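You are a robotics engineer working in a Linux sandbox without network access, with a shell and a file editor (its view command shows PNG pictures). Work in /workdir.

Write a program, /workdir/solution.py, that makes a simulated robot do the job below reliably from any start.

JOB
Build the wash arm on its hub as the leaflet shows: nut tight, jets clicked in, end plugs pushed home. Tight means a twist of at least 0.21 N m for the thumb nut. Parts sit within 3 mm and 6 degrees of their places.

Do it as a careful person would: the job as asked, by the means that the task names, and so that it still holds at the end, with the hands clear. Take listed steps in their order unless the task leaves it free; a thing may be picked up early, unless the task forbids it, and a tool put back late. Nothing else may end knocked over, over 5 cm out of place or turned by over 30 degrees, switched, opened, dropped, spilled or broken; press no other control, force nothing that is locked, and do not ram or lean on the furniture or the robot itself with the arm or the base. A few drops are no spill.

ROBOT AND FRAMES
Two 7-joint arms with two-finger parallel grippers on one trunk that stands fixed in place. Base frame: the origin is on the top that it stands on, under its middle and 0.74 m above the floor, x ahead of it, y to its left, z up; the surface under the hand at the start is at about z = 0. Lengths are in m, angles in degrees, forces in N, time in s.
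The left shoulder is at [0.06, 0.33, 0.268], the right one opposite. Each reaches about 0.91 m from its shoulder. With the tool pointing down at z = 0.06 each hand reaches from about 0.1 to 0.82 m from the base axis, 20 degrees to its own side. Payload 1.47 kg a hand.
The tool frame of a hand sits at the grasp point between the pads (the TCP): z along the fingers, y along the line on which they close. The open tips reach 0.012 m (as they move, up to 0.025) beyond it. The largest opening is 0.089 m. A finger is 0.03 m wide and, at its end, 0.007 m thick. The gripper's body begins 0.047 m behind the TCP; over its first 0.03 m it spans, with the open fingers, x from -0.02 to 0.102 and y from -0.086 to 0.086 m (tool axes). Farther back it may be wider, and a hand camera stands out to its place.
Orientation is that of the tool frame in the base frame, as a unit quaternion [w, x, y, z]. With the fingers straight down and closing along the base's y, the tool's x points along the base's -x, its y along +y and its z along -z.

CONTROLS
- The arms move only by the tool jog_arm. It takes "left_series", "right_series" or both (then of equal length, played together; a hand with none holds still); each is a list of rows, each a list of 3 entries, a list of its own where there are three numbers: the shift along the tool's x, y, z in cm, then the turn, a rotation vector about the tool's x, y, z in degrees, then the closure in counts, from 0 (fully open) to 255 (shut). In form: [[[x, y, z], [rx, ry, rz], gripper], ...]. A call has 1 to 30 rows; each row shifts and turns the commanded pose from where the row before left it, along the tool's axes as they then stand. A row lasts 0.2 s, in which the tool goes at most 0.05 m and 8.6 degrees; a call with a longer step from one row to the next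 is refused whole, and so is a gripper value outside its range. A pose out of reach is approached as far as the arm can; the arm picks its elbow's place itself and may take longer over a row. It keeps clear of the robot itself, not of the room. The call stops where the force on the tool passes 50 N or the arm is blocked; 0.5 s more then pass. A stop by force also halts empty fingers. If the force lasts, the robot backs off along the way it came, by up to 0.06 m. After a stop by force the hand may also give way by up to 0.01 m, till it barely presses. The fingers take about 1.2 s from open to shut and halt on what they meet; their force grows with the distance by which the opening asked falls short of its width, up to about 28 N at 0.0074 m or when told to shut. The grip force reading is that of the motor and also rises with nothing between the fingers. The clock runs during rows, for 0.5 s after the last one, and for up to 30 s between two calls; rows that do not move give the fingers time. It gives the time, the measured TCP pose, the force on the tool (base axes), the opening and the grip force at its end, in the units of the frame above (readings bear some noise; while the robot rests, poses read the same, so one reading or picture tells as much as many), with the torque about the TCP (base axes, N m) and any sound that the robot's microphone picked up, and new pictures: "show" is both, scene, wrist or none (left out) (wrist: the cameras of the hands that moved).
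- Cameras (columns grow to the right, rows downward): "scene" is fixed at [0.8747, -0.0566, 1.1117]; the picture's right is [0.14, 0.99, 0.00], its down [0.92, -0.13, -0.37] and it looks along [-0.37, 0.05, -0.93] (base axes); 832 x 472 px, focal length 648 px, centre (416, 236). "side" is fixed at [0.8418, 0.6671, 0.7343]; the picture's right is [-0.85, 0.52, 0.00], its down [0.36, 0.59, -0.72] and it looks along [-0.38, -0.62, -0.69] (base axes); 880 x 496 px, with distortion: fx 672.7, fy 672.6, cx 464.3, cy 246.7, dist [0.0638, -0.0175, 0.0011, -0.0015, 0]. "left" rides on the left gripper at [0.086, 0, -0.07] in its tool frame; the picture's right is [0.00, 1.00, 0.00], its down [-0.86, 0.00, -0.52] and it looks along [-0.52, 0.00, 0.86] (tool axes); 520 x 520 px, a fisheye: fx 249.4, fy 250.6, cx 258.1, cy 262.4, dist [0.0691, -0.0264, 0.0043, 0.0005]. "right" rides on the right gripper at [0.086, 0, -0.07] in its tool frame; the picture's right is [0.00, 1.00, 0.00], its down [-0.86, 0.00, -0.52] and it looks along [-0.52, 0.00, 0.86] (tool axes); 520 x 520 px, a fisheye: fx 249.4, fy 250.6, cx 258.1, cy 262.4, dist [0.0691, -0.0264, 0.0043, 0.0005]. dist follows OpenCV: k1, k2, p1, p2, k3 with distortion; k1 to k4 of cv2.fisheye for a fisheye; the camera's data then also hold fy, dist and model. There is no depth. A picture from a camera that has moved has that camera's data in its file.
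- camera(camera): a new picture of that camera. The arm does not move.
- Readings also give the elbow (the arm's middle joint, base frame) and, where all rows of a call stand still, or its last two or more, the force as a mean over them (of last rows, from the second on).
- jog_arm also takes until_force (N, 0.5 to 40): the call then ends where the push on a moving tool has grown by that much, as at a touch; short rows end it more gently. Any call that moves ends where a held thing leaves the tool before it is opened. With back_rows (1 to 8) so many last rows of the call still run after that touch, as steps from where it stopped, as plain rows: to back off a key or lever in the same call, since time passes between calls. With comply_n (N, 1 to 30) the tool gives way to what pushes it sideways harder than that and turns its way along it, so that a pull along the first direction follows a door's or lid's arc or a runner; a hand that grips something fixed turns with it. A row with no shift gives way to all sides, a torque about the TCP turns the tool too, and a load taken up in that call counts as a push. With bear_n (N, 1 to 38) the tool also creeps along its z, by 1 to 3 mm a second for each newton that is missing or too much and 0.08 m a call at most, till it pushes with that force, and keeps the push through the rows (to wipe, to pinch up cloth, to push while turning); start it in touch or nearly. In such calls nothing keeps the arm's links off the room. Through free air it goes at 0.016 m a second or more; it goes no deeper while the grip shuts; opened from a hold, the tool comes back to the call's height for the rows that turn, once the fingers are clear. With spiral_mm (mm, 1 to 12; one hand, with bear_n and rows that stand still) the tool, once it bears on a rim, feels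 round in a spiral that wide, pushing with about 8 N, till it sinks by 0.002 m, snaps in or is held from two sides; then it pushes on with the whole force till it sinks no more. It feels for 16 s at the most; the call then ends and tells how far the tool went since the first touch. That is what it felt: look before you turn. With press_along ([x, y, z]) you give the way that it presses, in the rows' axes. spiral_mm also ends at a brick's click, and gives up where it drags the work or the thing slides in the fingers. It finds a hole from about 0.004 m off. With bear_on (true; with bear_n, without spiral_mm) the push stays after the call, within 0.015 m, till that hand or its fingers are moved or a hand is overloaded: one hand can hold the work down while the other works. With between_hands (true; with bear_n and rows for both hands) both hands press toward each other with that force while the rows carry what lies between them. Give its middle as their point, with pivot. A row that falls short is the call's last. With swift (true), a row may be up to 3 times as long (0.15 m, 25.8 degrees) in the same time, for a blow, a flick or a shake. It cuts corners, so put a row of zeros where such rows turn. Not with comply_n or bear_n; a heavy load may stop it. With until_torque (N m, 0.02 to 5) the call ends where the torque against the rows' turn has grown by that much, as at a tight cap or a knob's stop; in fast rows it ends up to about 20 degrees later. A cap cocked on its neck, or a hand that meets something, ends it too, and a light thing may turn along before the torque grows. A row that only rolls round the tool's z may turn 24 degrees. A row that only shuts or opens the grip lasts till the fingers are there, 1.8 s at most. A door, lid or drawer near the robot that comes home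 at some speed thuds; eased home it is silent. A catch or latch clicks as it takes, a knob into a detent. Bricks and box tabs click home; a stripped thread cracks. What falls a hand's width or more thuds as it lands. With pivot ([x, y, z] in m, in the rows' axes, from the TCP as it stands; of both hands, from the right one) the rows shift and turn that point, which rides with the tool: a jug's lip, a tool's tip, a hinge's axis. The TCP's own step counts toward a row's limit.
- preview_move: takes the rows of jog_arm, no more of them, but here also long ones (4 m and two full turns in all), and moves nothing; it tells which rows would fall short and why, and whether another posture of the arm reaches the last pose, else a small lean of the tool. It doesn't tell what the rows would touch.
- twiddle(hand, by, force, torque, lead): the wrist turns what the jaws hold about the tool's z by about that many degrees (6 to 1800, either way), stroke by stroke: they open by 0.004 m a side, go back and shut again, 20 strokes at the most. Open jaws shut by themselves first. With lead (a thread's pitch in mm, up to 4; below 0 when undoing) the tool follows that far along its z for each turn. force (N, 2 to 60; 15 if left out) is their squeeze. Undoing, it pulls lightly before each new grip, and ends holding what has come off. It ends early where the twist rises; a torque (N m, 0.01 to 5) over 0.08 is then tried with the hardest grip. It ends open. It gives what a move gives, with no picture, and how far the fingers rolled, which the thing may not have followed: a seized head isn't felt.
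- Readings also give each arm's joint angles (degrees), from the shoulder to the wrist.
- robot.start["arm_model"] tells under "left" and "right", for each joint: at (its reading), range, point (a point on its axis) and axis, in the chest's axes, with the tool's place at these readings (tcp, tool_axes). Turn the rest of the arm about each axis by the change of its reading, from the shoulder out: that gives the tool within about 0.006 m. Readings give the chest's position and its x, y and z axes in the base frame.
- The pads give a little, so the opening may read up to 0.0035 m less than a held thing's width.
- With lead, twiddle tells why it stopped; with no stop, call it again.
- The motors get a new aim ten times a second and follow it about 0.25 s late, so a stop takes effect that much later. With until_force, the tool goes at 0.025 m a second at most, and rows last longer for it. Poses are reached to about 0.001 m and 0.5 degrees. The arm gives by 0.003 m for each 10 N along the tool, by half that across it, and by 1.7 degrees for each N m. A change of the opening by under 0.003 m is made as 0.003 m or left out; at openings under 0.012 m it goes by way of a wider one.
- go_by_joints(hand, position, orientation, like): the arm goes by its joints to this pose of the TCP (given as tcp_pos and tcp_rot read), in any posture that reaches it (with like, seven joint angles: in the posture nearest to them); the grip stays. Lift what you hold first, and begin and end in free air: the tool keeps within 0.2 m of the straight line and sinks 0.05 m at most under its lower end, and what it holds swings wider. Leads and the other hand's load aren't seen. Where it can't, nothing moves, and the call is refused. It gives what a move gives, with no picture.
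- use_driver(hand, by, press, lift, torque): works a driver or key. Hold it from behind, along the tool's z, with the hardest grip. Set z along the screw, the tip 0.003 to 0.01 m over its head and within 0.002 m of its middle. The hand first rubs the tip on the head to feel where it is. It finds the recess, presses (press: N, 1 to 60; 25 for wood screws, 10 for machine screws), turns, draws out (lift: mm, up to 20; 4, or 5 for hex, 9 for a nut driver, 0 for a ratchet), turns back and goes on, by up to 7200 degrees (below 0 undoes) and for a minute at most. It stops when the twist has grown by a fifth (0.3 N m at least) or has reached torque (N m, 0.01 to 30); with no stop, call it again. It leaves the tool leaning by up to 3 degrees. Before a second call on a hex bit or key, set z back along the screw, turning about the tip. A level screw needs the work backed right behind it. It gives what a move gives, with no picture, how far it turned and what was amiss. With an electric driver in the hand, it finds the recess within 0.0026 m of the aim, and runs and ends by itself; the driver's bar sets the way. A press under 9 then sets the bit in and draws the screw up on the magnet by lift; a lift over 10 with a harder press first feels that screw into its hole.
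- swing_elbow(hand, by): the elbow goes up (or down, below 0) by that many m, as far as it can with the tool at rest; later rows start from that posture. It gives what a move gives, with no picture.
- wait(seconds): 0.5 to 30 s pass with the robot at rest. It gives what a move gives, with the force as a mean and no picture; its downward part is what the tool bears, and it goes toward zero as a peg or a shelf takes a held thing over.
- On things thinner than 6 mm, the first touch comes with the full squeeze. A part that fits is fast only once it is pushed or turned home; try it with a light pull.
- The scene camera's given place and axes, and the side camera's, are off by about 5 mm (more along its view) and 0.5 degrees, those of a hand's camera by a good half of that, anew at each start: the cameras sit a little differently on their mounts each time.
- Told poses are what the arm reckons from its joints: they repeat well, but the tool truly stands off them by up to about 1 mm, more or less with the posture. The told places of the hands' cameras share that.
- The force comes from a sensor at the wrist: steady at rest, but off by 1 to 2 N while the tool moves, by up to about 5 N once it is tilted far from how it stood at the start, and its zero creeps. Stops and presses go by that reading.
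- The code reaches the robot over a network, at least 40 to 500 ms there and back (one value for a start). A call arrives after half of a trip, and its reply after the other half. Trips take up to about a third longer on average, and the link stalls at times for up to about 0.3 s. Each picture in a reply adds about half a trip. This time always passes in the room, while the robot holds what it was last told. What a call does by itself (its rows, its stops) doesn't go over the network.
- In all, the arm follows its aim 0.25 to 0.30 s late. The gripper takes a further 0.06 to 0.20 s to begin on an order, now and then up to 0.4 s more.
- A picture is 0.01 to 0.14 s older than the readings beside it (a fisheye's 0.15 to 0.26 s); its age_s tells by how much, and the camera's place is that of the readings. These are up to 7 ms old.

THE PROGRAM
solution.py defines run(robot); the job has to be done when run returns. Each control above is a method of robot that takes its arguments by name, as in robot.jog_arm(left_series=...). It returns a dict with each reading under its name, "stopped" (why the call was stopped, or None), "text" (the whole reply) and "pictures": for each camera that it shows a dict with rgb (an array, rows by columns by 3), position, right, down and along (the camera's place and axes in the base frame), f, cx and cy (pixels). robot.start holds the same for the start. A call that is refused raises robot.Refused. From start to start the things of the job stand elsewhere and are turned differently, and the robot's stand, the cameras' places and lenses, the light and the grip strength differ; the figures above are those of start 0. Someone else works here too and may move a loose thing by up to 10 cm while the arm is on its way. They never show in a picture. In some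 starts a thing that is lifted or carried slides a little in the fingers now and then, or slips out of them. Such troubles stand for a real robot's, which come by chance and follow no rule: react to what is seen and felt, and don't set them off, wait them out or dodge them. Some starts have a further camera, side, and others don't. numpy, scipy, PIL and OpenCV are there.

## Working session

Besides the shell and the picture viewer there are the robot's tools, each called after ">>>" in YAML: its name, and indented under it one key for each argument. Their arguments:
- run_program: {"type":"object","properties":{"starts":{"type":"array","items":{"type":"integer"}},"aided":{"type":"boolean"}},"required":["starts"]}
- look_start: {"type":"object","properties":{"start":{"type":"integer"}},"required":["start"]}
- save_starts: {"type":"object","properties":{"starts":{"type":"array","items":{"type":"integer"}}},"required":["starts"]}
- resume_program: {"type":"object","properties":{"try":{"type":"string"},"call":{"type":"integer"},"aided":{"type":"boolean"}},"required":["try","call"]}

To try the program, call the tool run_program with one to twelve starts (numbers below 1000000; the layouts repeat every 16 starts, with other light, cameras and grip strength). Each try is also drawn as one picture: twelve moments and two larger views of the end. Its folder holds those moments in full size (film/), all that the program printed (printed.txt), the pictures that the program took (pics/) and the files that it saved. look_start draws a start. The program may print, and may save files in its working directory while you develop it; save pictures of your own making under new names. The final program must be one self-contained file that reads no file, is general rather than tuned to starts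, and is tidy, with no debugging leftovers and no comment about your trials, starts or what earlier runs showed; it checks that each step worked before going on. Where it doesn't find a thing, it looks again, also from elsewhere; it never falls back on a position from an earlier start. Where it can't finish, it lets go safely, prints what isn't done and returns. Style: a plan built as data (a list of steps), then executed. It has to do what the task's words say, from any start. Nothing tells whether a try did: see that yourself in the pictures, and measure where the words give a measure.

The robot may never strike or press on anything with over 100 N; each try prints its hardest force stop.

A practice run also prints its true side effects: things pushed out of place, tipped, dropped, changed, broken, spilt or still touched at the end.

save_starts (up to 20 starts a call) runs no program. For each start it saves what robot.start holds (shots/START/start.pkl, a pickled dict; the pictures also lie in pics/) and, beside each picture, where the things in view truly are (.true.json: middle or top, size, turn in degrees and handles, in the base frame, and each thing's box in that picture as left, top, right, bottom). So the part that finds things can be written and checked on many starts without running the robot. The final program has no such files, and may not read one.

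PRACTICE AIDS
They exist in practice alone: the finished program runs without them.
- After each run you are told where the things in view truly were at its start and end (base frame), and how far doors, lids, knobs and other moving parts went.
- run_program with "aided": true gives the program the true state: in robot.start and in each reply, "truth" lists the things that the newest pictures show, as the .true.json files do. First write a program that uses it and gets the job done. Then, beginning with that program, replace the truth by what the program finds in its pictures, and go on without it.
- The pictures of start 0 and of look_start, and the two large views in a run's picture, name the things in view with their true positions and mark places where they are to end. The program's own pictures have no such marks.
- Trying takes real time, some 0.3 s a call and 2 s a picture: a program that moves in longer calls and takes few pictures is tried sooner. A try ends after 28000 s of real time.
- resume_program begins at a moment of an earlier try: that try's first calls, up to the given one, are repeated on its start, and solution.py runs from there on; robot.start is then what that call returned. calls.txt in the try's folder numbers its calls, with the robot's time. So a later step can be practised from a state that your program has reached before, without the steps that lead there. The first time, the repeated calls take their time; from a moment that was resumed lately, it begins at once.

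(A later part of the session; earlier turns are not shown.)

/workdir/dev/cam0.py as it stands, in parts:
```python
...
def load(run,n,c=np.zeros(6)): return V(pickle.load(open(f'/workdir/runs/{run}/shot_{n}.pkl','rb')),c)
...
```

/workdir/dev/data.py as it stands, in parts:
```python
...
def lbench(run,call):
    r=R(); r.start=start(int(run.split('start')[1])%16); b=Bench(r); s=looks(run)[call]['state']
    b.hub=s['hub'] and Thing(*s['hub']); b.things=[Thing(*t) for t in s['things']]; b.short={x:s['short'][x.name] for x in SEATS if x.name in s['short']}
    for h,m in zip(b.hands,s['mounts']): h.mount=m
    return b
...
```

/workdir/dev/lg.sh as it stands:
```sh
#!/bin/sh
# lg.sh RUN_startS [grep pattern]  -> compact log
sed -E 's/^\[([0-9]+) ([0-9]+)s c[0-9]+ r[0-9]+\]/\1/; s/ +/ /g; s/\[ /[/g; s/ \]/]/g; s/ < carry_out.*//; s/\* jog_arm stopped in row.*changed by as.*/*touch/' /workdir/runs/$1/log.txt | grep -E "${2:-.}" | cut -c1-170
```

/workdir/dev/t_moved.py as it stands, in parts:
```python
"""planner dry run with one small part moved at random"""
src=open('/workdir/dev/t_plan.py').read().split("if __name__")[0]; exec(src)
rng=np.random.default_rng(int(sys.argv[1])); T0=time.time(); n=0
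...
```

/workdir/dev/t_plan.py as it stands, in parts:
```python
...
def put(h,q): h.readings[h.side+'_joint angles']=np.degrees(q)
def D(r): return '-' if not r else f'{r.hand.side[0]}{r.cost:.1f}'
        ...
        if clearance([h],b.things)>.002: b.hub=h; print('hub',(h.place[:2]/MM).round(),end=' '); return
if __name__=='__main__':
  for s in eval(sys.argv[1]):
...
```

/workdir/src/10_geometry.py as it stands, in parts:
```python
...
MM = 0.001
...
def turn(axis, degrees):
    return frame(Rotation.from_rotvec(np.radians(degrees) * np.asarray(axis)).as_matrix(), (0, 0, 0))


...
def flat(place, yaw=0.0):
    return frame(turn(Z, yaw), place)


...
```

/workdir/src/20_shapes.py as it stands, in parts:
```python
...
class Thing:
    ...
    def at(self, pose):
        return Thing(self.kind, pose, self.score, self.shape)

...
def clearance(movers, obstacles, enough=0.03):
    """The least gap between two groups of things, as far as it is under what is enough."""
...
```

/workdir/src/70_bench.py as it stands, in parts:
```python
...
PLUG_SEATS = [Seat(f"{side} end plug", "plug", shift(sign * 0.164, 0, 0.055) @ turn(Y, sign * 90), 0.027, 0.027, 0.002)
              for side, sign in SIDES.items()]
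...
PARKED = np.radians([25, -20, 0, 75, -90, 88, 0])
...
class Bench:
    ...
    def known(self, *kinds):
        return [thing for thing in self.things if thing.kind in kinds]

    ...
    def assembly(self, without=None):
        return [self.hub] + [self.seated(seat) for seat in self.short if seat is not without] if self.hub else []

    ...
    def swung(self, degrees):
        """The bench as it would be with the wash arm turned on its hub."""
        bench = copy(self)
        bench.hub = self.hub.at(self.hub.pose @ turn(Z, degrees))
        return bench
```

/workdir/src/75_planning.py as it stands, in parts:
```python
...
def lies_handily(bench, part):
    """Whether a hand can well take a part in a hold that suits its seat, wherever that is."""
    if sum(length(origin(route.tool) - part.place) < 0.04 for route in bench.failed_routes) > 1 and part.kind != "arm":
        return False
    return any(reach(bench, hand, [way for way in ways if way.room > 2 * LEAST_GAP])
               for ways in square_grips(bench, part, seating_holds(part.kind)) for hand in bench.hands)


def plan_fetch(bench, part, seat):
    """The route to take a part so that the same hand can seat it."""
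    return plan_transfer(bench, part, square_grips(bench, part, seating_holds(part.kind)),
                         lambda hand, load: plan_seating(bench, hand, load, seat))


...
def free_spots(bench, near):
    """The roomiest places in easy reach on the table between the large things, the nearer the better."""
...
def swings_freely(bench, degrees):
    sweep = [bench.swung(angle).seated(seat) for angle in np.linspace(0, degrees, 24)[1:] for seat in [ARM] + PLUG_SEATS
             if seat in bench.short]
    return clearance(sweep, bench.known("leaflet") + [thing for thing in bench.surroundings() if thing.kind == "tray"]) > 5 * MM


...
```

>>> run_program:
  starts: [1200,1201,1204,1205,1206,1209,1213,1215,2003,2008]

```text
start 1200: the program ran to its end; ended at 1465 s after 559 calls; force stops 0; side effects: none; picture: runs/036_start1200/film.png
truly, at the start (base frame, m): wash arm hub middle [0.424, -0.094, 0.047], turned 121.0 degrees; bearing ring middle [0.461, 0.228, 0.023], turned -36.0 degrees; wash arm middle [0.529, -0.385, 0.025], turned 52.0 degrees; end plug middle [0.4, 0.195, 0.029], turned -90.0 degrees; end plug middle [0.4, 0.265, 0.029], turned 90.0 degrees; brass spacer middle [0.586, 0.138, 0.014], turned -51.0 degrees; blue jet middle [0.565, 0.23, 0.021], turned 90.0 degrees; blue jet middle [0.434, 0.132, 0.008], turned -117.0 degrees; red jet middle [0.565, 0.18, 0.021], turned 90.0 degrees; blue jet middle [0.568, 0.329, 0.008], turned 121.0 degrees; blue jet middle [0.611, 0.298, 0.008], turned -80.0 degrees; red jet middle [0.515, 0.18, 0.021], turned 90.0 degrees; thumb nut middle [0.46, 0.285, 0.027], turned 90.0 degrees; green drying board middle [0.48, 0.23, 0.013], turned 90.0 degrees; blue saucer middle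 [0.38, 0.5, 0.018], turned 90.0 degrees; glass holder middle [0.26, 0.497, 0.035], turned 90.0 degrees
truly, at the end (base frame, m): wash arm hub middle [0.424, -0.094, 0.047], turned 121.0 degrees; bearing ring middle [0.424, -0.095, 0.035], turned -35.0 degrees; wash arm middle [0.424, -0.094, 0.055], turned 67.0 degrees; end plug middle [0.489, 0.058, 0.055], turned 67.0 degrees; end plug middle [0.359, -0.246, 0.055], turned -113.0 degrees; brass spacer middle [0.424, -0.094, 0.076], turned -67.0 degrees; blue jet middle [0.405, -0.138, 0.069], turned 15.0 degrees; blue jet middle [0.443, -0.05, 0.069], turned 114.0 degrees; red jet middle [0.475, 0.025, 0.069], turned 159.0 degrees; blue jet middle [0.459, -0.012, 0.069], turned -34.0 degrees; blue jet middle [0.389, -0.176, 0.069], turned -45.0 degrees; red jet middle [0.373, -0.214, 0.069], turned -42.0 degrees; thumb nut middle [0.424, -0.094, 0.088], turned -47.0 degrees
The wash arm is built.

start 1201: the program ran to its end; ended at 1846 s after 681 calls; force stops 0; side effects: none; picture: runs/036_start1201/film.png
truly, at the start (base frame, m): wash arm hub middle [0.515, -0.067, 0.047], turned 101.0 degrees; bearing ring middle [0.46, 0.175, 0.023], turned 90.0 degrees; wash arm middle [0.558, -0.404, 0.026], turned -87.0 degrees; end plug middle [0.4, 0.195, 0.029], turned -90.0 degrees; end plug middle [0.4, 0.265, 0.029], turned 90.0 degrees; brass spacer middle [0.488, 0.225, 0.022], turned 6.0 degrees; blue jet middle [0.565, 0.23, 0.021], turned 90.0 degrees; blue jet middle [0.611, 0.201, 0.008], turned 116.0 degrees; red jet middle [0.552, 0.132, 0.008], turned 59.0 degrees; blue jet middle [0.61, 0.296, 0.008], turned -128.0 degrees; blue jet middle [0.565, 0.28, 0.021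], turned 90.0 degrees; red jet middle [0.515, 0.18, 0.021], turned 90.0 degrees; thumb nut middle [0.46, 0.285, 0.027], turned 90.0 degrees; wash arm leaflet middle [0.203, -0.02, 0.133], turned 95.0 degrees; green drying board middle [0.48, 0.23, 0.013], turned 90.0 degrees; blue saucer middle [0.38, 0.5, 0.018], turned 90.0 degrees
truly, at the end (base frame, m): wash arm hub middle [0.514, -0.066, 0.047], turned 101.0 degrees; bearing ring middle [0.514, -0.066, 0.035], turned 89.0 degrees; wash arm middle [0.514, -0.066, 0.055], turned -36.0 degrees; end plug middle [0.648, -0.162, 0.055], turned -36.0 degrees; end plug middle [0.379, 0.03, 0.055], turned 144.0 degrees; brass spacer middle [0.514, -0.067, 0.076], turned 4.0 degrees; blue jet middle [0.553, -0.094, 0.069], turned 73.0 degrees; blue jet middle [0.441, -0.014, 0.069], turned -79.0 degrees; red jet middle [0.408, 0.01, 0.069], turned -38.0 degrees; blue jet middle [0.586, -0.118, 0.069], turned 19.0 degrees; blue jet middle [0.475, -0.038, 0.069], turned -37.0 degrees; red jet middle [0.619, -0.142, 0.069], turned -81.0 degrees; thumb nut middle [0.514, -0.066, 0.088], turned 82.0 degrees
Could not fit the second end plug: the plug slipped out of the fingers.
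The wash arm is built.

start 1204: the program ran to its end; ended at 1273 s after 560 calls; force stops 0; side effects: none; picture: runs/036_start1204/film.png
truly, at the start (base frame, m): wash arm hub middle [0.535, 0.021, 0.047], turned 169.0 degrees; bearing ring middle [0.46, 0.275, 0.023], turned 90.0 degrees; wash arm middle [0.498, -0.268, 0.026], turned 149.0 degrees; end plug middle [0.4, 0.295, 0.029], turned -90.0 degrees; end plug middle [0.4, 0.365, 0.029], turned 90.0 degrees; brass spacer middle [0.46, 0.33, 0.022], turned 90.0 degrees; blue jet middle [0.565, 0.33, 0.021], turned 90.0 degrees; blue jet middle [0.515, 0.33, 0.021], turned 90.0 degrees; red jet middle [0.565, 0.28, 0.021], turned 90.0 degrees; blue jet middle [0.515, 0.38, 0.021], turned 90.0 degrees; blue jet middle [0.526, 0.424, 0.008], turned -179.0 degrees; red jet middle [0.535, 0.227, 0.008], turned 50.0 degrees; thumb nut middle [0.46, 0.385, 0.027], turned 90.0 degrees; tall coffee glass middle [0.165, 0.62, 0.066], turned 90.0 degrees; wash arm leaflet middle [0.183, -0.044, 0.133], turned 90.0 degrees; glass holder middle [0.26, 0.597, 0.035], turned 90.0 degrees
truly, at the end (base frame, m): wash arm hub middle [0.535, 0.023, 0.047], turned 169.0 degrees; bearing ring middle [0.535, 0.023, 0.035], turned 88.0 degrees; wash arm middle [0.535, 0.022, 0.055], turned -145.0 degrees; end plug middle [0.4, -0.073, 0.055], turned -145.0 degrees; end plug middle [0.67, 0.118, 0.055], turned 35.0 degrees; brass spacer middle [0.536, 0.022, 0.076], turned 90.0 degrees; blue jet middle [0.608, 0.074, 0.069], turned 143.0 degrees; blue jet middle [0.574, 0.05, 0.069], turned 130.0 degrees; red jet middle [0.641, 0.097, 0.069], turned 128.0 degrees; blue jet middle [0.496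, -0.005, 0.069], turned 138.0 degrees; blue jet middle [0.462, -0.029, 0.069], turned 130.0 degrees; red jet middle [0.429, -0.053, 0.069], turned 133.0 degrees; thumb nut middle [0.535, 0.023, 0.088], turned 87.0 degrees
Could not push both end plugs home: the push met no firm stop.
The wash arm is built.

start 1205: the program ran to its end; ended at 1574 s after 582 calls; force stops 0; side effects: none; picture: runs/036_start1205/film.png
truly, at the start (base frame, m): wash arm hub middle [0.451, -0.071, 0.047], turned 14.0 degrees; bearing ring middle [0.46, 0.175, 0.023], turned 90.0 degrees; wash arm middle [0.595, -0.41, 0.026], turned -137.0 degrees; end plug middle [0.407, 0.147, 0.029], turned 6.0 degrees; end plug middle [0.401, 0.284, 0.028], turned 69.0 degrees; brass spacer middle [0.46, 0.23, 0.022], turned 90.0 degrees; blue jet middle [0.565, 0.28, 0.021], turned 131.0 degrees; blue jet middle [0.54, 0.127, 0.008], turned 59.0 degrees; red jet middle [0.671, 0.143, 0.008], turned 5.0 degrees; blue jet middle [0.515, 0.28, 0.021], turned 90.0 degrees; blue jet middle [0.613, 0.281, 0.008], turned 144.0 degrees; red jet middle [0.606, 0.194, 0.008], turned 71.0 degrees; thumb nut middle [0.46, 0.285, 0.027], turned 90.0 degrees; green drying board middle [0.48, 0.23, 0.013], turned 90.0 degrees; blue saucer middle [0.38, 0.5, 0.018], turned 90.0 degrees; glass holder middle [0.26, 0.497, 0.035], turned 90.0 degrees
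truly, at the end (base frame, m): wash arm hub middle [0.451, -0.071, 0.047], turned 14.0 degrees; bearing ring middle [0.451, -0.071, 0.035], turned 84.0 degrees; wash arm middle [0.452, -0.071, 0.055], turned -61.0 degrees; end plug middle [0.532, -0.215, 0.055], turned -61.0 degrees; end plug middle [0.371, 0.073, 0.055], turned 119.0 degrees; brass spacer middle [0.451, -0.071, 0.076], turned 58.0 degrees; blue jet middle [0.475, -0.113, 0.069], turned 101.0 degrees; blue jet middle [0.408, 0.007, 0.069], turned 34.0 degrees; red jet middle [0.388, 0.042, 0.069], turned -145.0 degrees; blue jet middle [0.428, -0.029, 0.069], turned 27.0 degrees; blue jet middle [0.495, -0.149, 0.069], turned 79.0 degrees; red jet middle [0.515, -0.184, 0.069], turned -143.0 degrees; thumb nut middle [0.451, -0.071, 0.088], turned 38.0 degrees
Could not fit the middle jet on the first side: no hand can get there.
The wash arm is built.

start 1206: the program ran to its end; ended at 1312 s after 519 calls; force stops 0; side effects: none; picture: runs/036_start1206/film.png
truly, at the start (base frame, m): wash arm hub middle [0.454, -0.007, 0.047], turned 95.0 degrees; bearing ring middle [0.444, 0.258, 0.023], turned 100.0 degrees; wash arm middle [0.457, -0.294, 0.026], turned -116.0 degrees; end plug middle [0.386, 0.238, 0.029], turned -59.0 degrees; end plug middle [0.355, 0.385, 0.029], turned -25.0 degrees; brass spacer middle [0.374, 0.311, 0.022], turned -143.0 degrees; blue jet middle [0.538, 0.331, 0.021], turned 100.0 degrees; blue jet middle [0.489, 0.322, 0.021], turned 100.0 degrees; red jet middle [0.547, 0.281, 0.021], turned 100.0 degrees; blue jet middle [0.48, 0.371, 0.021], turned 100.0 degrees; blue jet middle [0.53, 0.38, 0.021], turned 100.0 degrees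; red jet middle [0.498, 0.273, 0.021], turned 100.0 degrees; thumb nut middle [0.529, 0.428, 0.012], turned -8.0 degrees; yellow drying board middle [0.481, -0.263, 0.008], turned 75.0 degrees; green drying board middle [0.455, 0.316, 0.013], turned 100.0 degrees; wash arm leaflet middle [0.165, 0.018, 0.133], turned 90.0 degrees
truly, at the end (base frame, m): wash arm hub middle [0.455, -0.006, 0.047], turned 95.0 degrees; bearing ring middle [0.455, -0.006, 0.035], turned 101.0 degrees; wash arm middle [0.455, -0.006, 0.055], turned -131.0 degrees; end plug middle [0.346, -0.13, 0.055], turned -131.0 degrees; end plug middle [0.563, 0.118, 0.055], turned 49.0 degrees; brass spacer middle [0.455, -0.006, 0.076], turned -127.0 degrees; blue jet middle [0.396, -0.073, 0.069], turned 146.0 degrees; blue jet middle [0.423, -0.042, 0.069], turned 21.0 degrees; red jet middle [0.54, 0.092, 0.069], turned 151.0 degrees; blue jet middle [0.513, 0.061, 0.069], turned 168.0 degrees; blue jet middle [0.486, 0.03, 0.069], turned 169.0 degrees; red jet middle [0.369, -0.104, 0.069], turned -20.0 degrees; thumb nut middle [0.455, -0.006, 0.088], turned -6.0 degrees
Could not look the wash arm over: an end plug still stands out.
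The wash arm is built.

start 1209: the program ran to its end; ended at 1694 s after 665 calls; force stops 0; side effects: none; picture: runs/036_start1209/film.png
truly, at the start (base frame, m): wash arm hub middle [0.496, -0.073, 0.047], turned -5.0 degrees; bearing ring middle [0.46, 0.175, 0.023], turned 90.0 degrees; wash arm middle [0.438, -0.368, 0.026], turned -33.0 degrees; end plug middle [0.4, 0.195, 0.029], turned -90.0 degrees; end plug middle [0.4, 0.265, 0.029], turned 90.0 degrees; brass spacer middle [0.46, 0.23, 0.022], turned 90.0 degrees; blue jet middle [0.565, 0.23, 0.021], turned 90.0 degrees; blue jet middle [0.445, 0.328, 0.008], turned 0.0 degrees; red jet middle [0.565, 0.18, 0.021], turned 90.0 degrees; blue jet middle [0.515, 0.28, 0.021], turned 90.0 degrees; blue jet middle [0.36, 0.32, 0.008], turned 102.0 degrees; red jet middle [0.515, 0.18, 0.021], turned 90.0 degrees; thumb nut middle [0.491, 0.333, 0.015], turned -162.0 degrees; wash arm leaflet middle [0.175, -0.002, 0.133], turned 93.0 degrees; green drying board middle [0.48, 0.23, 0.013], turned 90.0 degrees; yellow drying board middle [0.453, -0.392, 0.008], turned 83.0 degrees
truly, at the end (base frame, m): wash arm hub middle [0.497, -0.073, 0.047], turned -15.0 degrees; bearing ring middle [0.497, -0.073, 0.035], turned 79.0 degrees; wash arm middle [0.497, -0.073, 0.055], turned 53.0 degrees; end plug middle [0.396, -0.204, 0.055], turned -127.0 degrees; end plug middle [0.597, 0.058, 0.055], turned 53.0 degrees; brass spacer middle [0.496, -0.073, 0.076], turned -107.0 degrees; blue jet middle [0.526, -0.035, 0.069], turned 150.0 degrees; blue jet middle [0.467, -0.111, 0.069], turned -98.0 degrees; red jet middle [0.576, 0.03, 0.069], turned 145.0 degrees; blue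 jet middle [0.442, -0.144, 0.069], turned -43.0 degrees; blue jet middle [0.551, -0.003, 0.069], turned 172.0 degrees; red jet middle [0.418, -0.177, 0.069], turned 153.0 degrees; thumb nut middle [0.497, -0.073, 0.088], turned 11.0 degrees
Could not fit the wash arm: stopped in row 5 (right hand): the held thing left the tool; the commanded pose is now the measured one.
Could not let go: the arm slipped out of the fingers.
Could not fit the wash arm: the wash arm has to be found again.
Could not fit the wash arm: the hub is not where it was.
Could not fit the inner jet on the first side: the blue jet slipped out of the fingers.
The wash arm is built.

start 1213: the program ran to its end; ended at 1467 s after 568 calls; force stops 0; side effects: none; picture: runs/036_start1213/film.png
truly, at the start (base frame, m): wash arm hub middle [0.419, -0.58, 0.047], turned -123.0 degrees; bearing ring middle [0.525, -0.227, 0.023], turned 176.0 degrees; wash arm middle [0.418, -0.865, 0.025], turned 36.0 degrees; end plug middle [0.35, -0.255, 0.029], turned -90.0 degrees; end plug middle [0.35, -0.185, 0.029], turned 90.0 degrees; brass spacer middle [0.41, -0.22, 0.022], turned 90.0 degrees; blue jet middle [0.506, -0.316, 0.008], turned -148.0 degrees; blue jet middle [0.368, -0.319, 0.008], turned 159.0 degrees; red jet middle [0.515, -0.27, 0.021], turned 90.0 degrees; blue jet middle [0.465, -0.17, 0.021], turned 90.0 degrees; blue jet middle [0.515, -0.17, 0.021], turned 90.0 degrees; red jet middle [0.465, -0.27, 0.021], turned 90.0 degrees; thumb nut middle [0.41, -0.165, 0.027], turned 90.0 degrees; blue saucer middle [0.33, 0.05, 0.018], turned 90.0 degrees; green drying board middle [0.43, -0.22, 0.013], turned 90.0 degrees; glass holder middle [0.21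, 0.047, 0.035], turned 90.0 degrees
truly, at the end (base frame, m): wash arm hub middle [0.417, -0.576, 0.047], turned -123.0 degrees; bearing ring middle [0.417, -0.577, 0.035], turned -175.0 degrees; wash arm middle [0.417, -0.576, 0.055], turned 104.0 degrees; end plug middle [0.458, -0.736, 0.055], turned -76.0 degrees; end plug middle [0.376, -0.416, 0.055], turned 104.0 degrees; brass spacer middle [0.418, -0.577, 0.076], turned 89.0 degrees; blue jet middle [0.395, -0.49, 0.069], turned 94.0 degrees; blue jet middle [0.44, -0.662, 0.069], turned 35.0 degrees; red jet middle [0.45, -0.702, 0.069], turned 117.0 degrees; blue jet middle [0.405, -0.53, 0.069], turned -163.0 degrees; blue jet middle [0.429, -0.623, 0.069], turned -169.0 degrees; red jet middle [0.385, -0.45, 0.069], turned 65.0 degrees; thumb nut middle [0.417, -0.576, 0.088], turned -56.0 degrees
The wash arm is built.

start 1215: the program ran to its end; ended at 3178 s after 1051 calls; force stops 0; side effects: none; picture: runs/036_start1215/film.png
truly, at the start (base frame, m): wash arm hub middle [0.403, -0.489, 0.047], turned -143.0 degrees; bearing ring middle [0.562, -0.277, 0.013], turned 89.0 degrees; wash arm middle [0.481, -0.78, 0.025], turned -132.0 degrees; end plug middle [0.359, -0.291, 0.029], turned 85.0 degrees; end plug middle [0.344, -0.173, 0.029], turned 178.0 degrees; brass spacer middle [0.54, -0.23, 0.022], turned 89.0 degrees; blue jet middle [0.3, -0.225, 0.008], turned -19.0 degrees; blue jet middle [0.393, -0.118, 0.008], turned 0.0 degrees; red jet middle [0.515, -0.27, 0.021], turned 90.0 degrees; blue jet middle [0.465, -0.17, 0.021], turned 90.0 degrees; blue jet middle [0.515, -0.17, 0.021], turned 90.0 degrees; red jet middle [0.509, -0.322, 0.008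], turned 26.0 degrees; thumb nut middle [0.328, -0.122, 0.013], turned -176.0 degrees; green drying board middle [0.43, -0.22, 0.013], turned 90.0 degrees; blue saucer middle [0.33, 0.05, 0.018], turned 90.0 degrees; glass holder middle [0.21, 0.047, 0.035], turned 90.0 degrees
truly, at the end (base frame, m): wash arm hub middle [0.406, -0.487, 0.047], turned -146.0 degrees; bearing ring middle [0.406, -0.487, 0.035], turned 5.0 degrees; wash arm middle [0.406, -0.487, 0.055], turned -68.0 degrees; end plug middle [0.457, -0.643, 0.01], turned -150.0 degrees; end plug middle [0.471, -0.65, 0.054], turned -69.0 degrees; brass spacer middle [0.407, -0.487, 0.076], turned 48.0 degrees; blue jet middle [0.439, -0.57, 0.069], turned 24.0 degrees; blue jet middle [0.373, -0.404, 0.069], turned -15.0 degrees; red jet middle [0.454, -0.608, 0.069], turned 21.0 degrees; blue jet middle [0.424, -0.532, 0.069], turned 21.0 degrees; blue jet middle [0.388, -0.442, 0.069], turned 36.0 degrees; red jet middle [0.358, -0.366, 0.069], turned 22.0 degrees; thumb nut middle [0.406, -0.487, 0.088], turned 135.0 degrees
Could not fit the second end plug: no hand can get there.
Could not fit the second end plug: the plug cannot be taken the right way.
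Could not fit the second end plug: the plug cannot be taken the right way.
Could not fit the second end plug: the plug cannot be taken the right way.
Could not fit the second end plug: the plug cannot be taken the right way.
Could not fit the second end plug: the plug cannot be taken the right way.
Could not fit the second end plug: the arm fell short of its pose.
Could not fit the second end plug: the plug is not where it was.
Not done: fit the second end plug; push both end plugs home; look the wash arm over

start 2003: the program ran to its end; ended at 1472 s after 600 calls; force stops 0; side effects: none; picture: runs/036_start2003/film.png
truly, at the start (base frame, m): wash arm hub middle [0.442, -0.501, 0.047], turned 78.0 degrees; bearing ring middle [0.416, -0.3, 0.023], turned -156.0 degrees; wash arm middle [0.485, -0.86, 0.025], turned 80.0 degrees; end plug middle [0.35, -0.255, 0.029], turned -90.0 degrees; end plug middle [0.35, -0.185, 0.029], turned 90.0 degrees; brass spacer middle [0.471, -0.312, 0.015], turned -76.0 degrees; blue jet middle [0.515, -0.22, 0.021], turned 90.0 degrees; blue jet middle [0.465, -0.22, 0.021], turned 90.0 degrees; red jet middle [0.557, -0.294, 0.011], turned -77.0 degrees; blue jet middle [0.559, -0.15, 0.008], turned 66.0 degrees; blue jet middle [0.515, -0.17, 0.021], turned 90.0 degrees; red jet middle [0.528, -0.319, 0.008], turned -76.0 degrees; thumb nut middle [0.37, -0.122, 0.013], turned 73.0 degrees; blue saucer middle [0.33, 0.05, 0.018], turned 90.0 degrees; green drying board middle [0.43, -0.22, 0.013], turned 90.0 degrees; red napkin middle [0.482, 0.227, 0.028], its own corners [[0.503, 0.197, 0.001], [0.484, 0.351, 0.001], [0.386, 0.163, 0.027], [0.468, 0.078, 0.009]], 21% lying open
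truly, at the end (base frame, m): wash arm hub middle [0.442, -0.501, 0.047], turned 78.0 degrees; bearing ring middle [0.442, -0.501, 0.035], turned -153.0 degrees; wash arm middle [0.442, -0.501, 0.055], turned -91.0 degrees; end plug middle [0.439, -0.666, 0.055], turned -91.0 degrees; end plug middle [0.444, -0.336, 0.055], turned 89.0 degrees; brass spacer middle [0.442, -0.501, 0.076], turned -72.0 degrees; blue jet middle [0.441, -0.549, 0.069], turned 114.0 degrees; blue jet middle [0.443, -0.453, 0.069], turned 178.0 degrees; red jet middle [0.44, -0.631, 0.069], turned 174.0 degrees; blue jet middle [0.44, -0.59, 0.069], turned -62.0 degrees; blue jet middle [0.443, -0.412, 0.069], turned 179.0 degrees; red jet middle [0.444, -0.371, 0.069], turned 165.0 degrees; thumb nut middle [0.442, -0.501, 0.088], turned 78.0 degrees
The wash arm is built.

start 2008: the program ran to its end; ended at 1746 s after 655 calls; force stops 0; side effects: none; picture: runs/036_start2008/film.png
truly, at the start (base frame, m): wash arm hub middle [0.493, -0.096, 0.047], turned 93.0 degrees; bearing ring middle [0.46, 0.175, 0.023], turned 90.0 degrees; wash arm middle [0.536, -0.409, 0.026], turned -72.0 degrees; end plug middle [0.4, 0.195, 0.029], turned -90.0 degrees; end plug middle [0.4, 0.265, 0.029], turned 90.0 degrees; brass spacer middle [0.441, 0.285, 0.022], turned 98.0 degrees; blue jet middle [0.509, 0.33, 0.008], turned 94.0 degrees; blue jet middle [0.548, 0.128, 0.008], turned 173.0 degrees; red jet middle [0.404, 0.089, 0.008], turned 102.0 degrees; blue jet middle [0.546, 0.325, 0.008], turned -176.0 degrees; blue jet middle [0.606, 0.272, 0.008], turned -105.0 degrees; red jet middle [0.607, 0.16, 0.008], turned 30.0 degrees; thumb nut middle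 [0.351, 0.315, 0.012], turned 42.0 degrees; green drying board middle [0.48, 0.23, 0.013], turned 90.0 degrees; glass holder middle [0.26, 0.497, 0.035], turned 90.0 degrees; blue saucer middle [0.38, 0.5, 0.018], turned 90.0 degrees
truly, at the end (base frame, m): wash arm hub middle [0.493, -0.096, 0.047], turned 93.0 degrees; bearing ring middle [0.493, -0.096, 0.035], turned 90.0 degrees; wash arm middle [0.493, -0.096, 0.055], turned -50.0 degrees; end plug middle [0.387, 0.031, 0.055], turned 130.0 degrees; end plug middle [0.599, -0.222, 0.055], turned -50.0 degrees; brass spacer middle [0.494, -0.096, 0.076], turned 96.0 degrees; blue jet middle [0.524, -0.132, 0.069], turned 57.0 degrees; blue jet middle [0.436, -0.027, 0.069], turned -146.0 degrees; red jet middle [0.577, -0.195, 0.069], turned -151.0 degrees; blue jet middle [0.55, -0.164, 0.069], turned 179.0 degrees; blue jet middle [0.463, -0.059, 0.069], turned -122.0 degrees; red jet middle [0.41, 0.004, 0.069], turned 26.0 degrees; thumb nut middle [0.493, -0.096, 0.088], turned -63.0 degrees
The wash arm is built.
```

```bash
cd /workdir; cp solution.py snap/solution_036_plain.py; dev/lg.sh 029_start95 | awk '$1>=500 && $1<=556' | grep -E 'STEP|route|>|took' | cut -c1-130
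```

```text
508 route right [484.5 -661.6 71.] z[-0. 0. -1.] cam116 w29 o43 cost-1.2 q[-39 37 2 78 -1 64 -152]
523 STEP fit the second end plug
523 route left [313.6 -172.9 70.] z[0. -0. -1.] cam0 w75 o89 cost0.3 q[66 10 0 118 0 52 66]
530 > swing_until
530 route right [402.3 -490.8 73.] z[-0. -0. -1.] cam-64 w42 o56 cost0.5 q[-21 -15 6 140 2 55 48]
544 route left [320.1 -172.7 44.5] z[0. 0. -1.] cam-1 w29 o43 cost1.4 q[67 11 -2 118 0 50 63]
556 took w30.0 (plan 28.5) load [22.6 0. 15.7] ax[-100. -0.1 0.]
556 route left [353.3 -304.4 70.7] z[-0. 0. -1.] cam-75 w29 o43 cost0.8 q[68 31 0 89 0 60 -6]
```

View /workdir/runs/036_start1215/film.png

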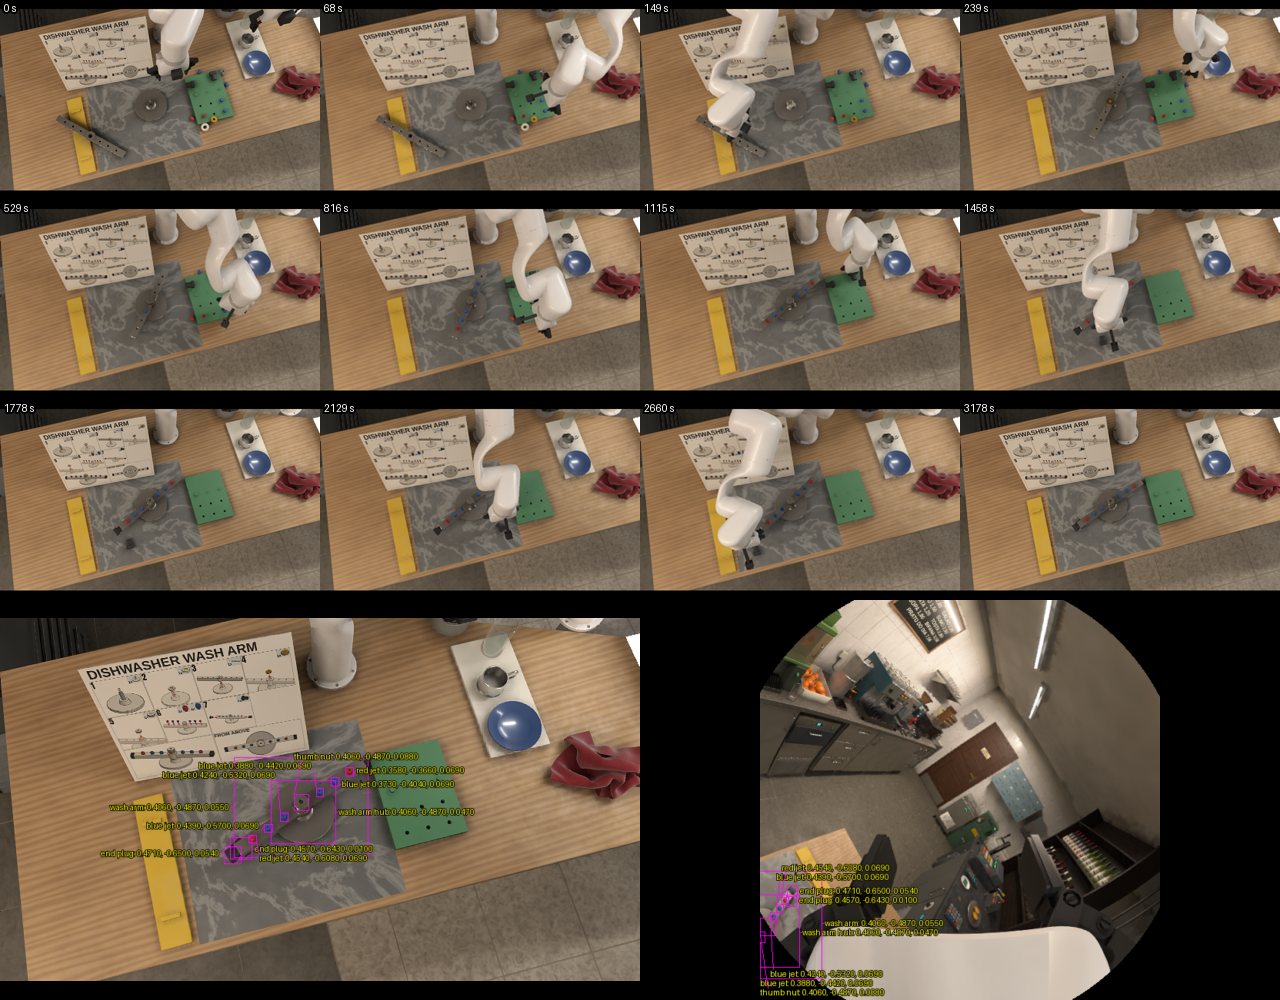

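```bash
cd /workdir; export OMP_NUM_THREADS=1 OPENBLAS_NUM_THREADS=1; cat > tmp/v.py <<'E'
src=open('/workdir/dev/t_plan.py').read().split("if __name__")[0]; exec(src)
b=lbench('029_start95',579)
for h in b.hands: put(h,PARKED)
b.hub=b.hub.at(flat(np.array((.405,-.488,0)),-68)); print(b.known('leaflet')[0].place,{s.name[:6]:round(v,3) for s,v in b.short.items() if v})
p=b.known('plug')[0]; p.pose=flat(np.array((.53,-.63,.0105)),-150)@turn(Y,90)
seat=PLUG_SEATS[1]
print(lies_handily(b,p))
for d in range(-180,181,20):
    w=b.swung(d); r=plan_fetch(w,p,seat)
    print(d,D(r),swings_freely(b,d),f"{clearance(w.assembly(),b.known('leaflet'),.2)/MM:.0f}",end=' | ')
print([s[:2] for s in free_spots(b,p.place)])
E
python3 tmp/v.py; python3 - <<'E'
import glob,json,re
for f in sorted(glob.glob('/workdir/runs/036_start1215/pics/*.json'),key=lambda f:int(f.split('/')[-1].split('_')[0])):
    n=int(f.split('/')[-1].split('_')[0]); d=json.load(open(f))
    if 470<n<680: print(n,f.split('_')[-1][0],[round(x*100) for x in d['position']],end='; ')
E
```

```text
[ 0.17 -0.64  0.14] {'first ': np.float64(0.017)}
True
-180 r2.3 False 72 | -160 - False 63 | -140 - False 11 | -120 - False -1 | -100 - False -1 | -80 - False -1 | -60 - True 37 | -40 - True 72 | -20 - True 72 | 0 - True 72 | 20 - True 63 | 40 - True 11 | 60 - False -1 | 80 - False 1 | 100 - False 19 | 120 - False 52 | 140 r1.3 False 72 | 160 r1.5 False 72 | 180 r2.3 False 72 | [array([ 0.55, -0.53]), array([ 0.41, -0.71]), array([ 0.53, -0.41])]
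481 r [35, -43, 25]; 482 r [33, -50, 20]; 497 l [29, -18, 22]; 498 l [34, -23, 17]; 507 r [46, -46, 25]; 508 r [47, -53, 20]; 517 r [36, -12, 21]; 518 r [41, -18, 15]; 530 l [37, -32, 27]; 531 l [36, -40, 22]; 535 r [53, -63, 21]; 536 r [47, -61, 14]; 542 r [46, -61, 13]; 544 r [53, -63, 21]; 552 l [31, -30, 21]; 553 l [35, -35, 15]; 556 l [44, -22, 21]; 559 l [35, -17, 22]; 560 l [35, -24, 17]; 568 r [44, -16, 21]; 569 r [40, -10, 15]; 578 r [61, -38, 13]; 580 r [56, -43, 21]; 583 r [52, -43, 22]; 584 r [57, -38, 17]; 590 r [56, -43, 21]; 591 r [61, -38, 13]; 600 r [65, -50, 13]; 602 r [60, -45, 21]; 605 r [56, -45, 22]; 606 r [61, -50, 17]; 612 r [60, -45, 21]; 613 r [65, -50, 13]; 622 r [65, -56, 13]; 624 r [60, -51, 21]; 627 r [56, -51, 22]; 628 r [61, -56, 17]; 634 r [60, -51, 21]; 635 r [65, -56, 13]; 644 r [36, -77, 13]; 646 r [34, -70, 21]; 649 r [37, -65, 22]; 650 r [37, -72, 17]; 655 r [44, -73, 22]; 656 r [37, -76, 14]; 666 r [31, -67, 13]; 668 r [37, -69, 21]; 671 r [43, -59, 22]; 672 r [43, -66, 17]; 677 r [37, -69, 21]; 678 r [31, -67, 13]; 
```

```bash
cd /workdir; wc -l src/*.py; diff solution.py snap/solution_036_plain.py && echo same
```

```text
16:50 planner dry run OK on all tested layouts (fixed slant sign); Group/work() rotor fit; insert(); Lost
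run 018 (8 starts, 55 min): stack+jets+click OK in 0,1,4; TODO plugs, go_by_joints refusals, upper arm blocked (1,7), 'no hand can get there' loops
## ctx5 began 17:46 Dec 31
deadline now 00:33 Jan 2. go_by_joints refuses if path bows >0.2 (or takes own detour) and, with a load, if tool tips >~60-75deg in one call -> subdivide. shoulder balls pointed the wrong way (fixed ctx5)
jet probe depth: miss = .5+.02r, hit = +7mm. single-view attitudes unreliable
## ctx6 began 19:04 Dec 31
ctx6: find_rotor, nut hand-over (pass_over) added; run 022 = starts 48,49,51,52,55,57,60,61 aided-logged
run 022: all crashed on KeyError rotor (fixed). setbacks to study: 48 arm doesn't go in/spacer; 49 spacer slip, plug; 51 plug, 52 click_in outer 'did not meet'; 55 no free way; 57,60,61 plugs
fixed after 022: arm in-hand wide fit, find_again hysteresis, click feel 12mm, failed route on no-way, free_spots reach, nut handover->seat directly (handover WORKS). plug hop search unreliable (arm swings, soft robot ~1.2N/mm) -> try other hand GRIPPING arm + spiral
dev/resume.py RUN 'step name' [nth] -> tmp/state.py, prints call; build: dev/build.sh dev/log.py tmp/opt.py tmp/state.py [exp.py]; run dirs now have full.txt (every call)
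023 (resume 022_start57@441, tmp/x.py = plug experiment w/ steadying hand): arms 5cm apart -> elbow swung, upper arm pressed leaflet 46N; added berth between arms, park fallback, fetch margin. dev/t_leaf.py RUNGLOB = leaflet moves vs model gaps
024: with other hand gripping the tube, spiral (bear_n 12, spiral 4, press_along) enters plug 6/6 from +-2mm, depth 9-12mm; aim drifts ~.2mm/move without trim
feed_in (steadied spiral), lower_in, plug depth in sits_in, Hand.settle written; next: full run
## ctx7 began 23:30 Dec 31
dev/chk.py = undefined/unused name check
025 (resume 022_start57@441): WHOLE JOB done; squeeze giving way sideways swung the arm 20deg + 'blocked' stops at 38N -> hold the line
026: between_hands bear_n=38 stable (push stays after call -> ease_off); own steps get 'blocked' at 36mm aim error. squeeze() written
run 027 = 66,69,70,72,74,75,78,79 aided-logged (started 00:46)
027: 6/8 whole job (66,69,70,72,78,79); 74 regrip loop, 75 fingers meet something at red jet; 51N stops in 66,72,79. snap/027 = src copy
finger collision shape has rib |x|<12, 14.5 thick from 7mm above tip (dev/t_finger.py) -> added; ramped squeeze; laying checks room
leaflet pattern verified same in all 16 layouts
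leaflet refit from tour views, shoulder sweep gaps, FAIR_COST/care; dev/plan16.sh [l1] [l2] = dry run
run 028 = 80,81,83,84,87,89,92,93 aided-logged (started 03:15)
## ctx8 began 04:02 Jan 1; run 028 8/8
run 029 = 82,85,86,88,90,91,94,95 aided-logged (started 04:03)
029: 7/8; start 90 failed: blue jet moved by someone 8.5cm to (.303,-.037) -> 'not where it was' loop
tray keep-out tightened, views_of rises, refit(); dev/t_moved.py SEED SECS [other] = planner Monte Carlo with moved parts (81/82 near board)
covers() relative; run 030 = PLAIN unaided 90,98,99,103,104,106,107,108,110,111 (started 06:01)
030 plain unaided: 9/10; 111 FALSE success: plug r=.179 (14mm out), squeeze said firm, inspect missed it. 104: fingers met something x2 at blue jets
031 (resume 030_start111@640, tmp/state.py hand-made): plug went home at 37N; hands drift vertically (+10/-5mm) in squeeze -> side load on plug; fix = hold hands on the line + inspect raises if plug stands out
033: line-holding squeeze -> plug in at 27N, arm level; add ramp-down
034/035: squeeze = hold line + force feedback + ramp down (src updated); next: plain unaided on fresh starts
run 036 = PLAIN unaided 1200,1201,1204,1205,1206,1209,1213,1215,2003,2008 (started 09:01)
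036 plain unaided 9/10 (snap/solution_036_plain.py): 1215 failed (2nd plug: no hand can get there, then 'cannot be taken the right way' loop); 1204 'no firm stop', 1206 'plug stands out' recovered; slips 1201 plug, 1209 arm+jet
   123 src/10_geometry.py
   180 src/20_shapes.py
   187 src/30_camera.py
   240 src/40_finding.py
    87 src/50_kinematics.py
   215 src/60_hand.py
    98 src/70_bench.py
   435 src/75_planning.py
   347 src/80_looking.py
   329 src/85_skills.py
    65 src/90_plan.py
  2306 total
same
```

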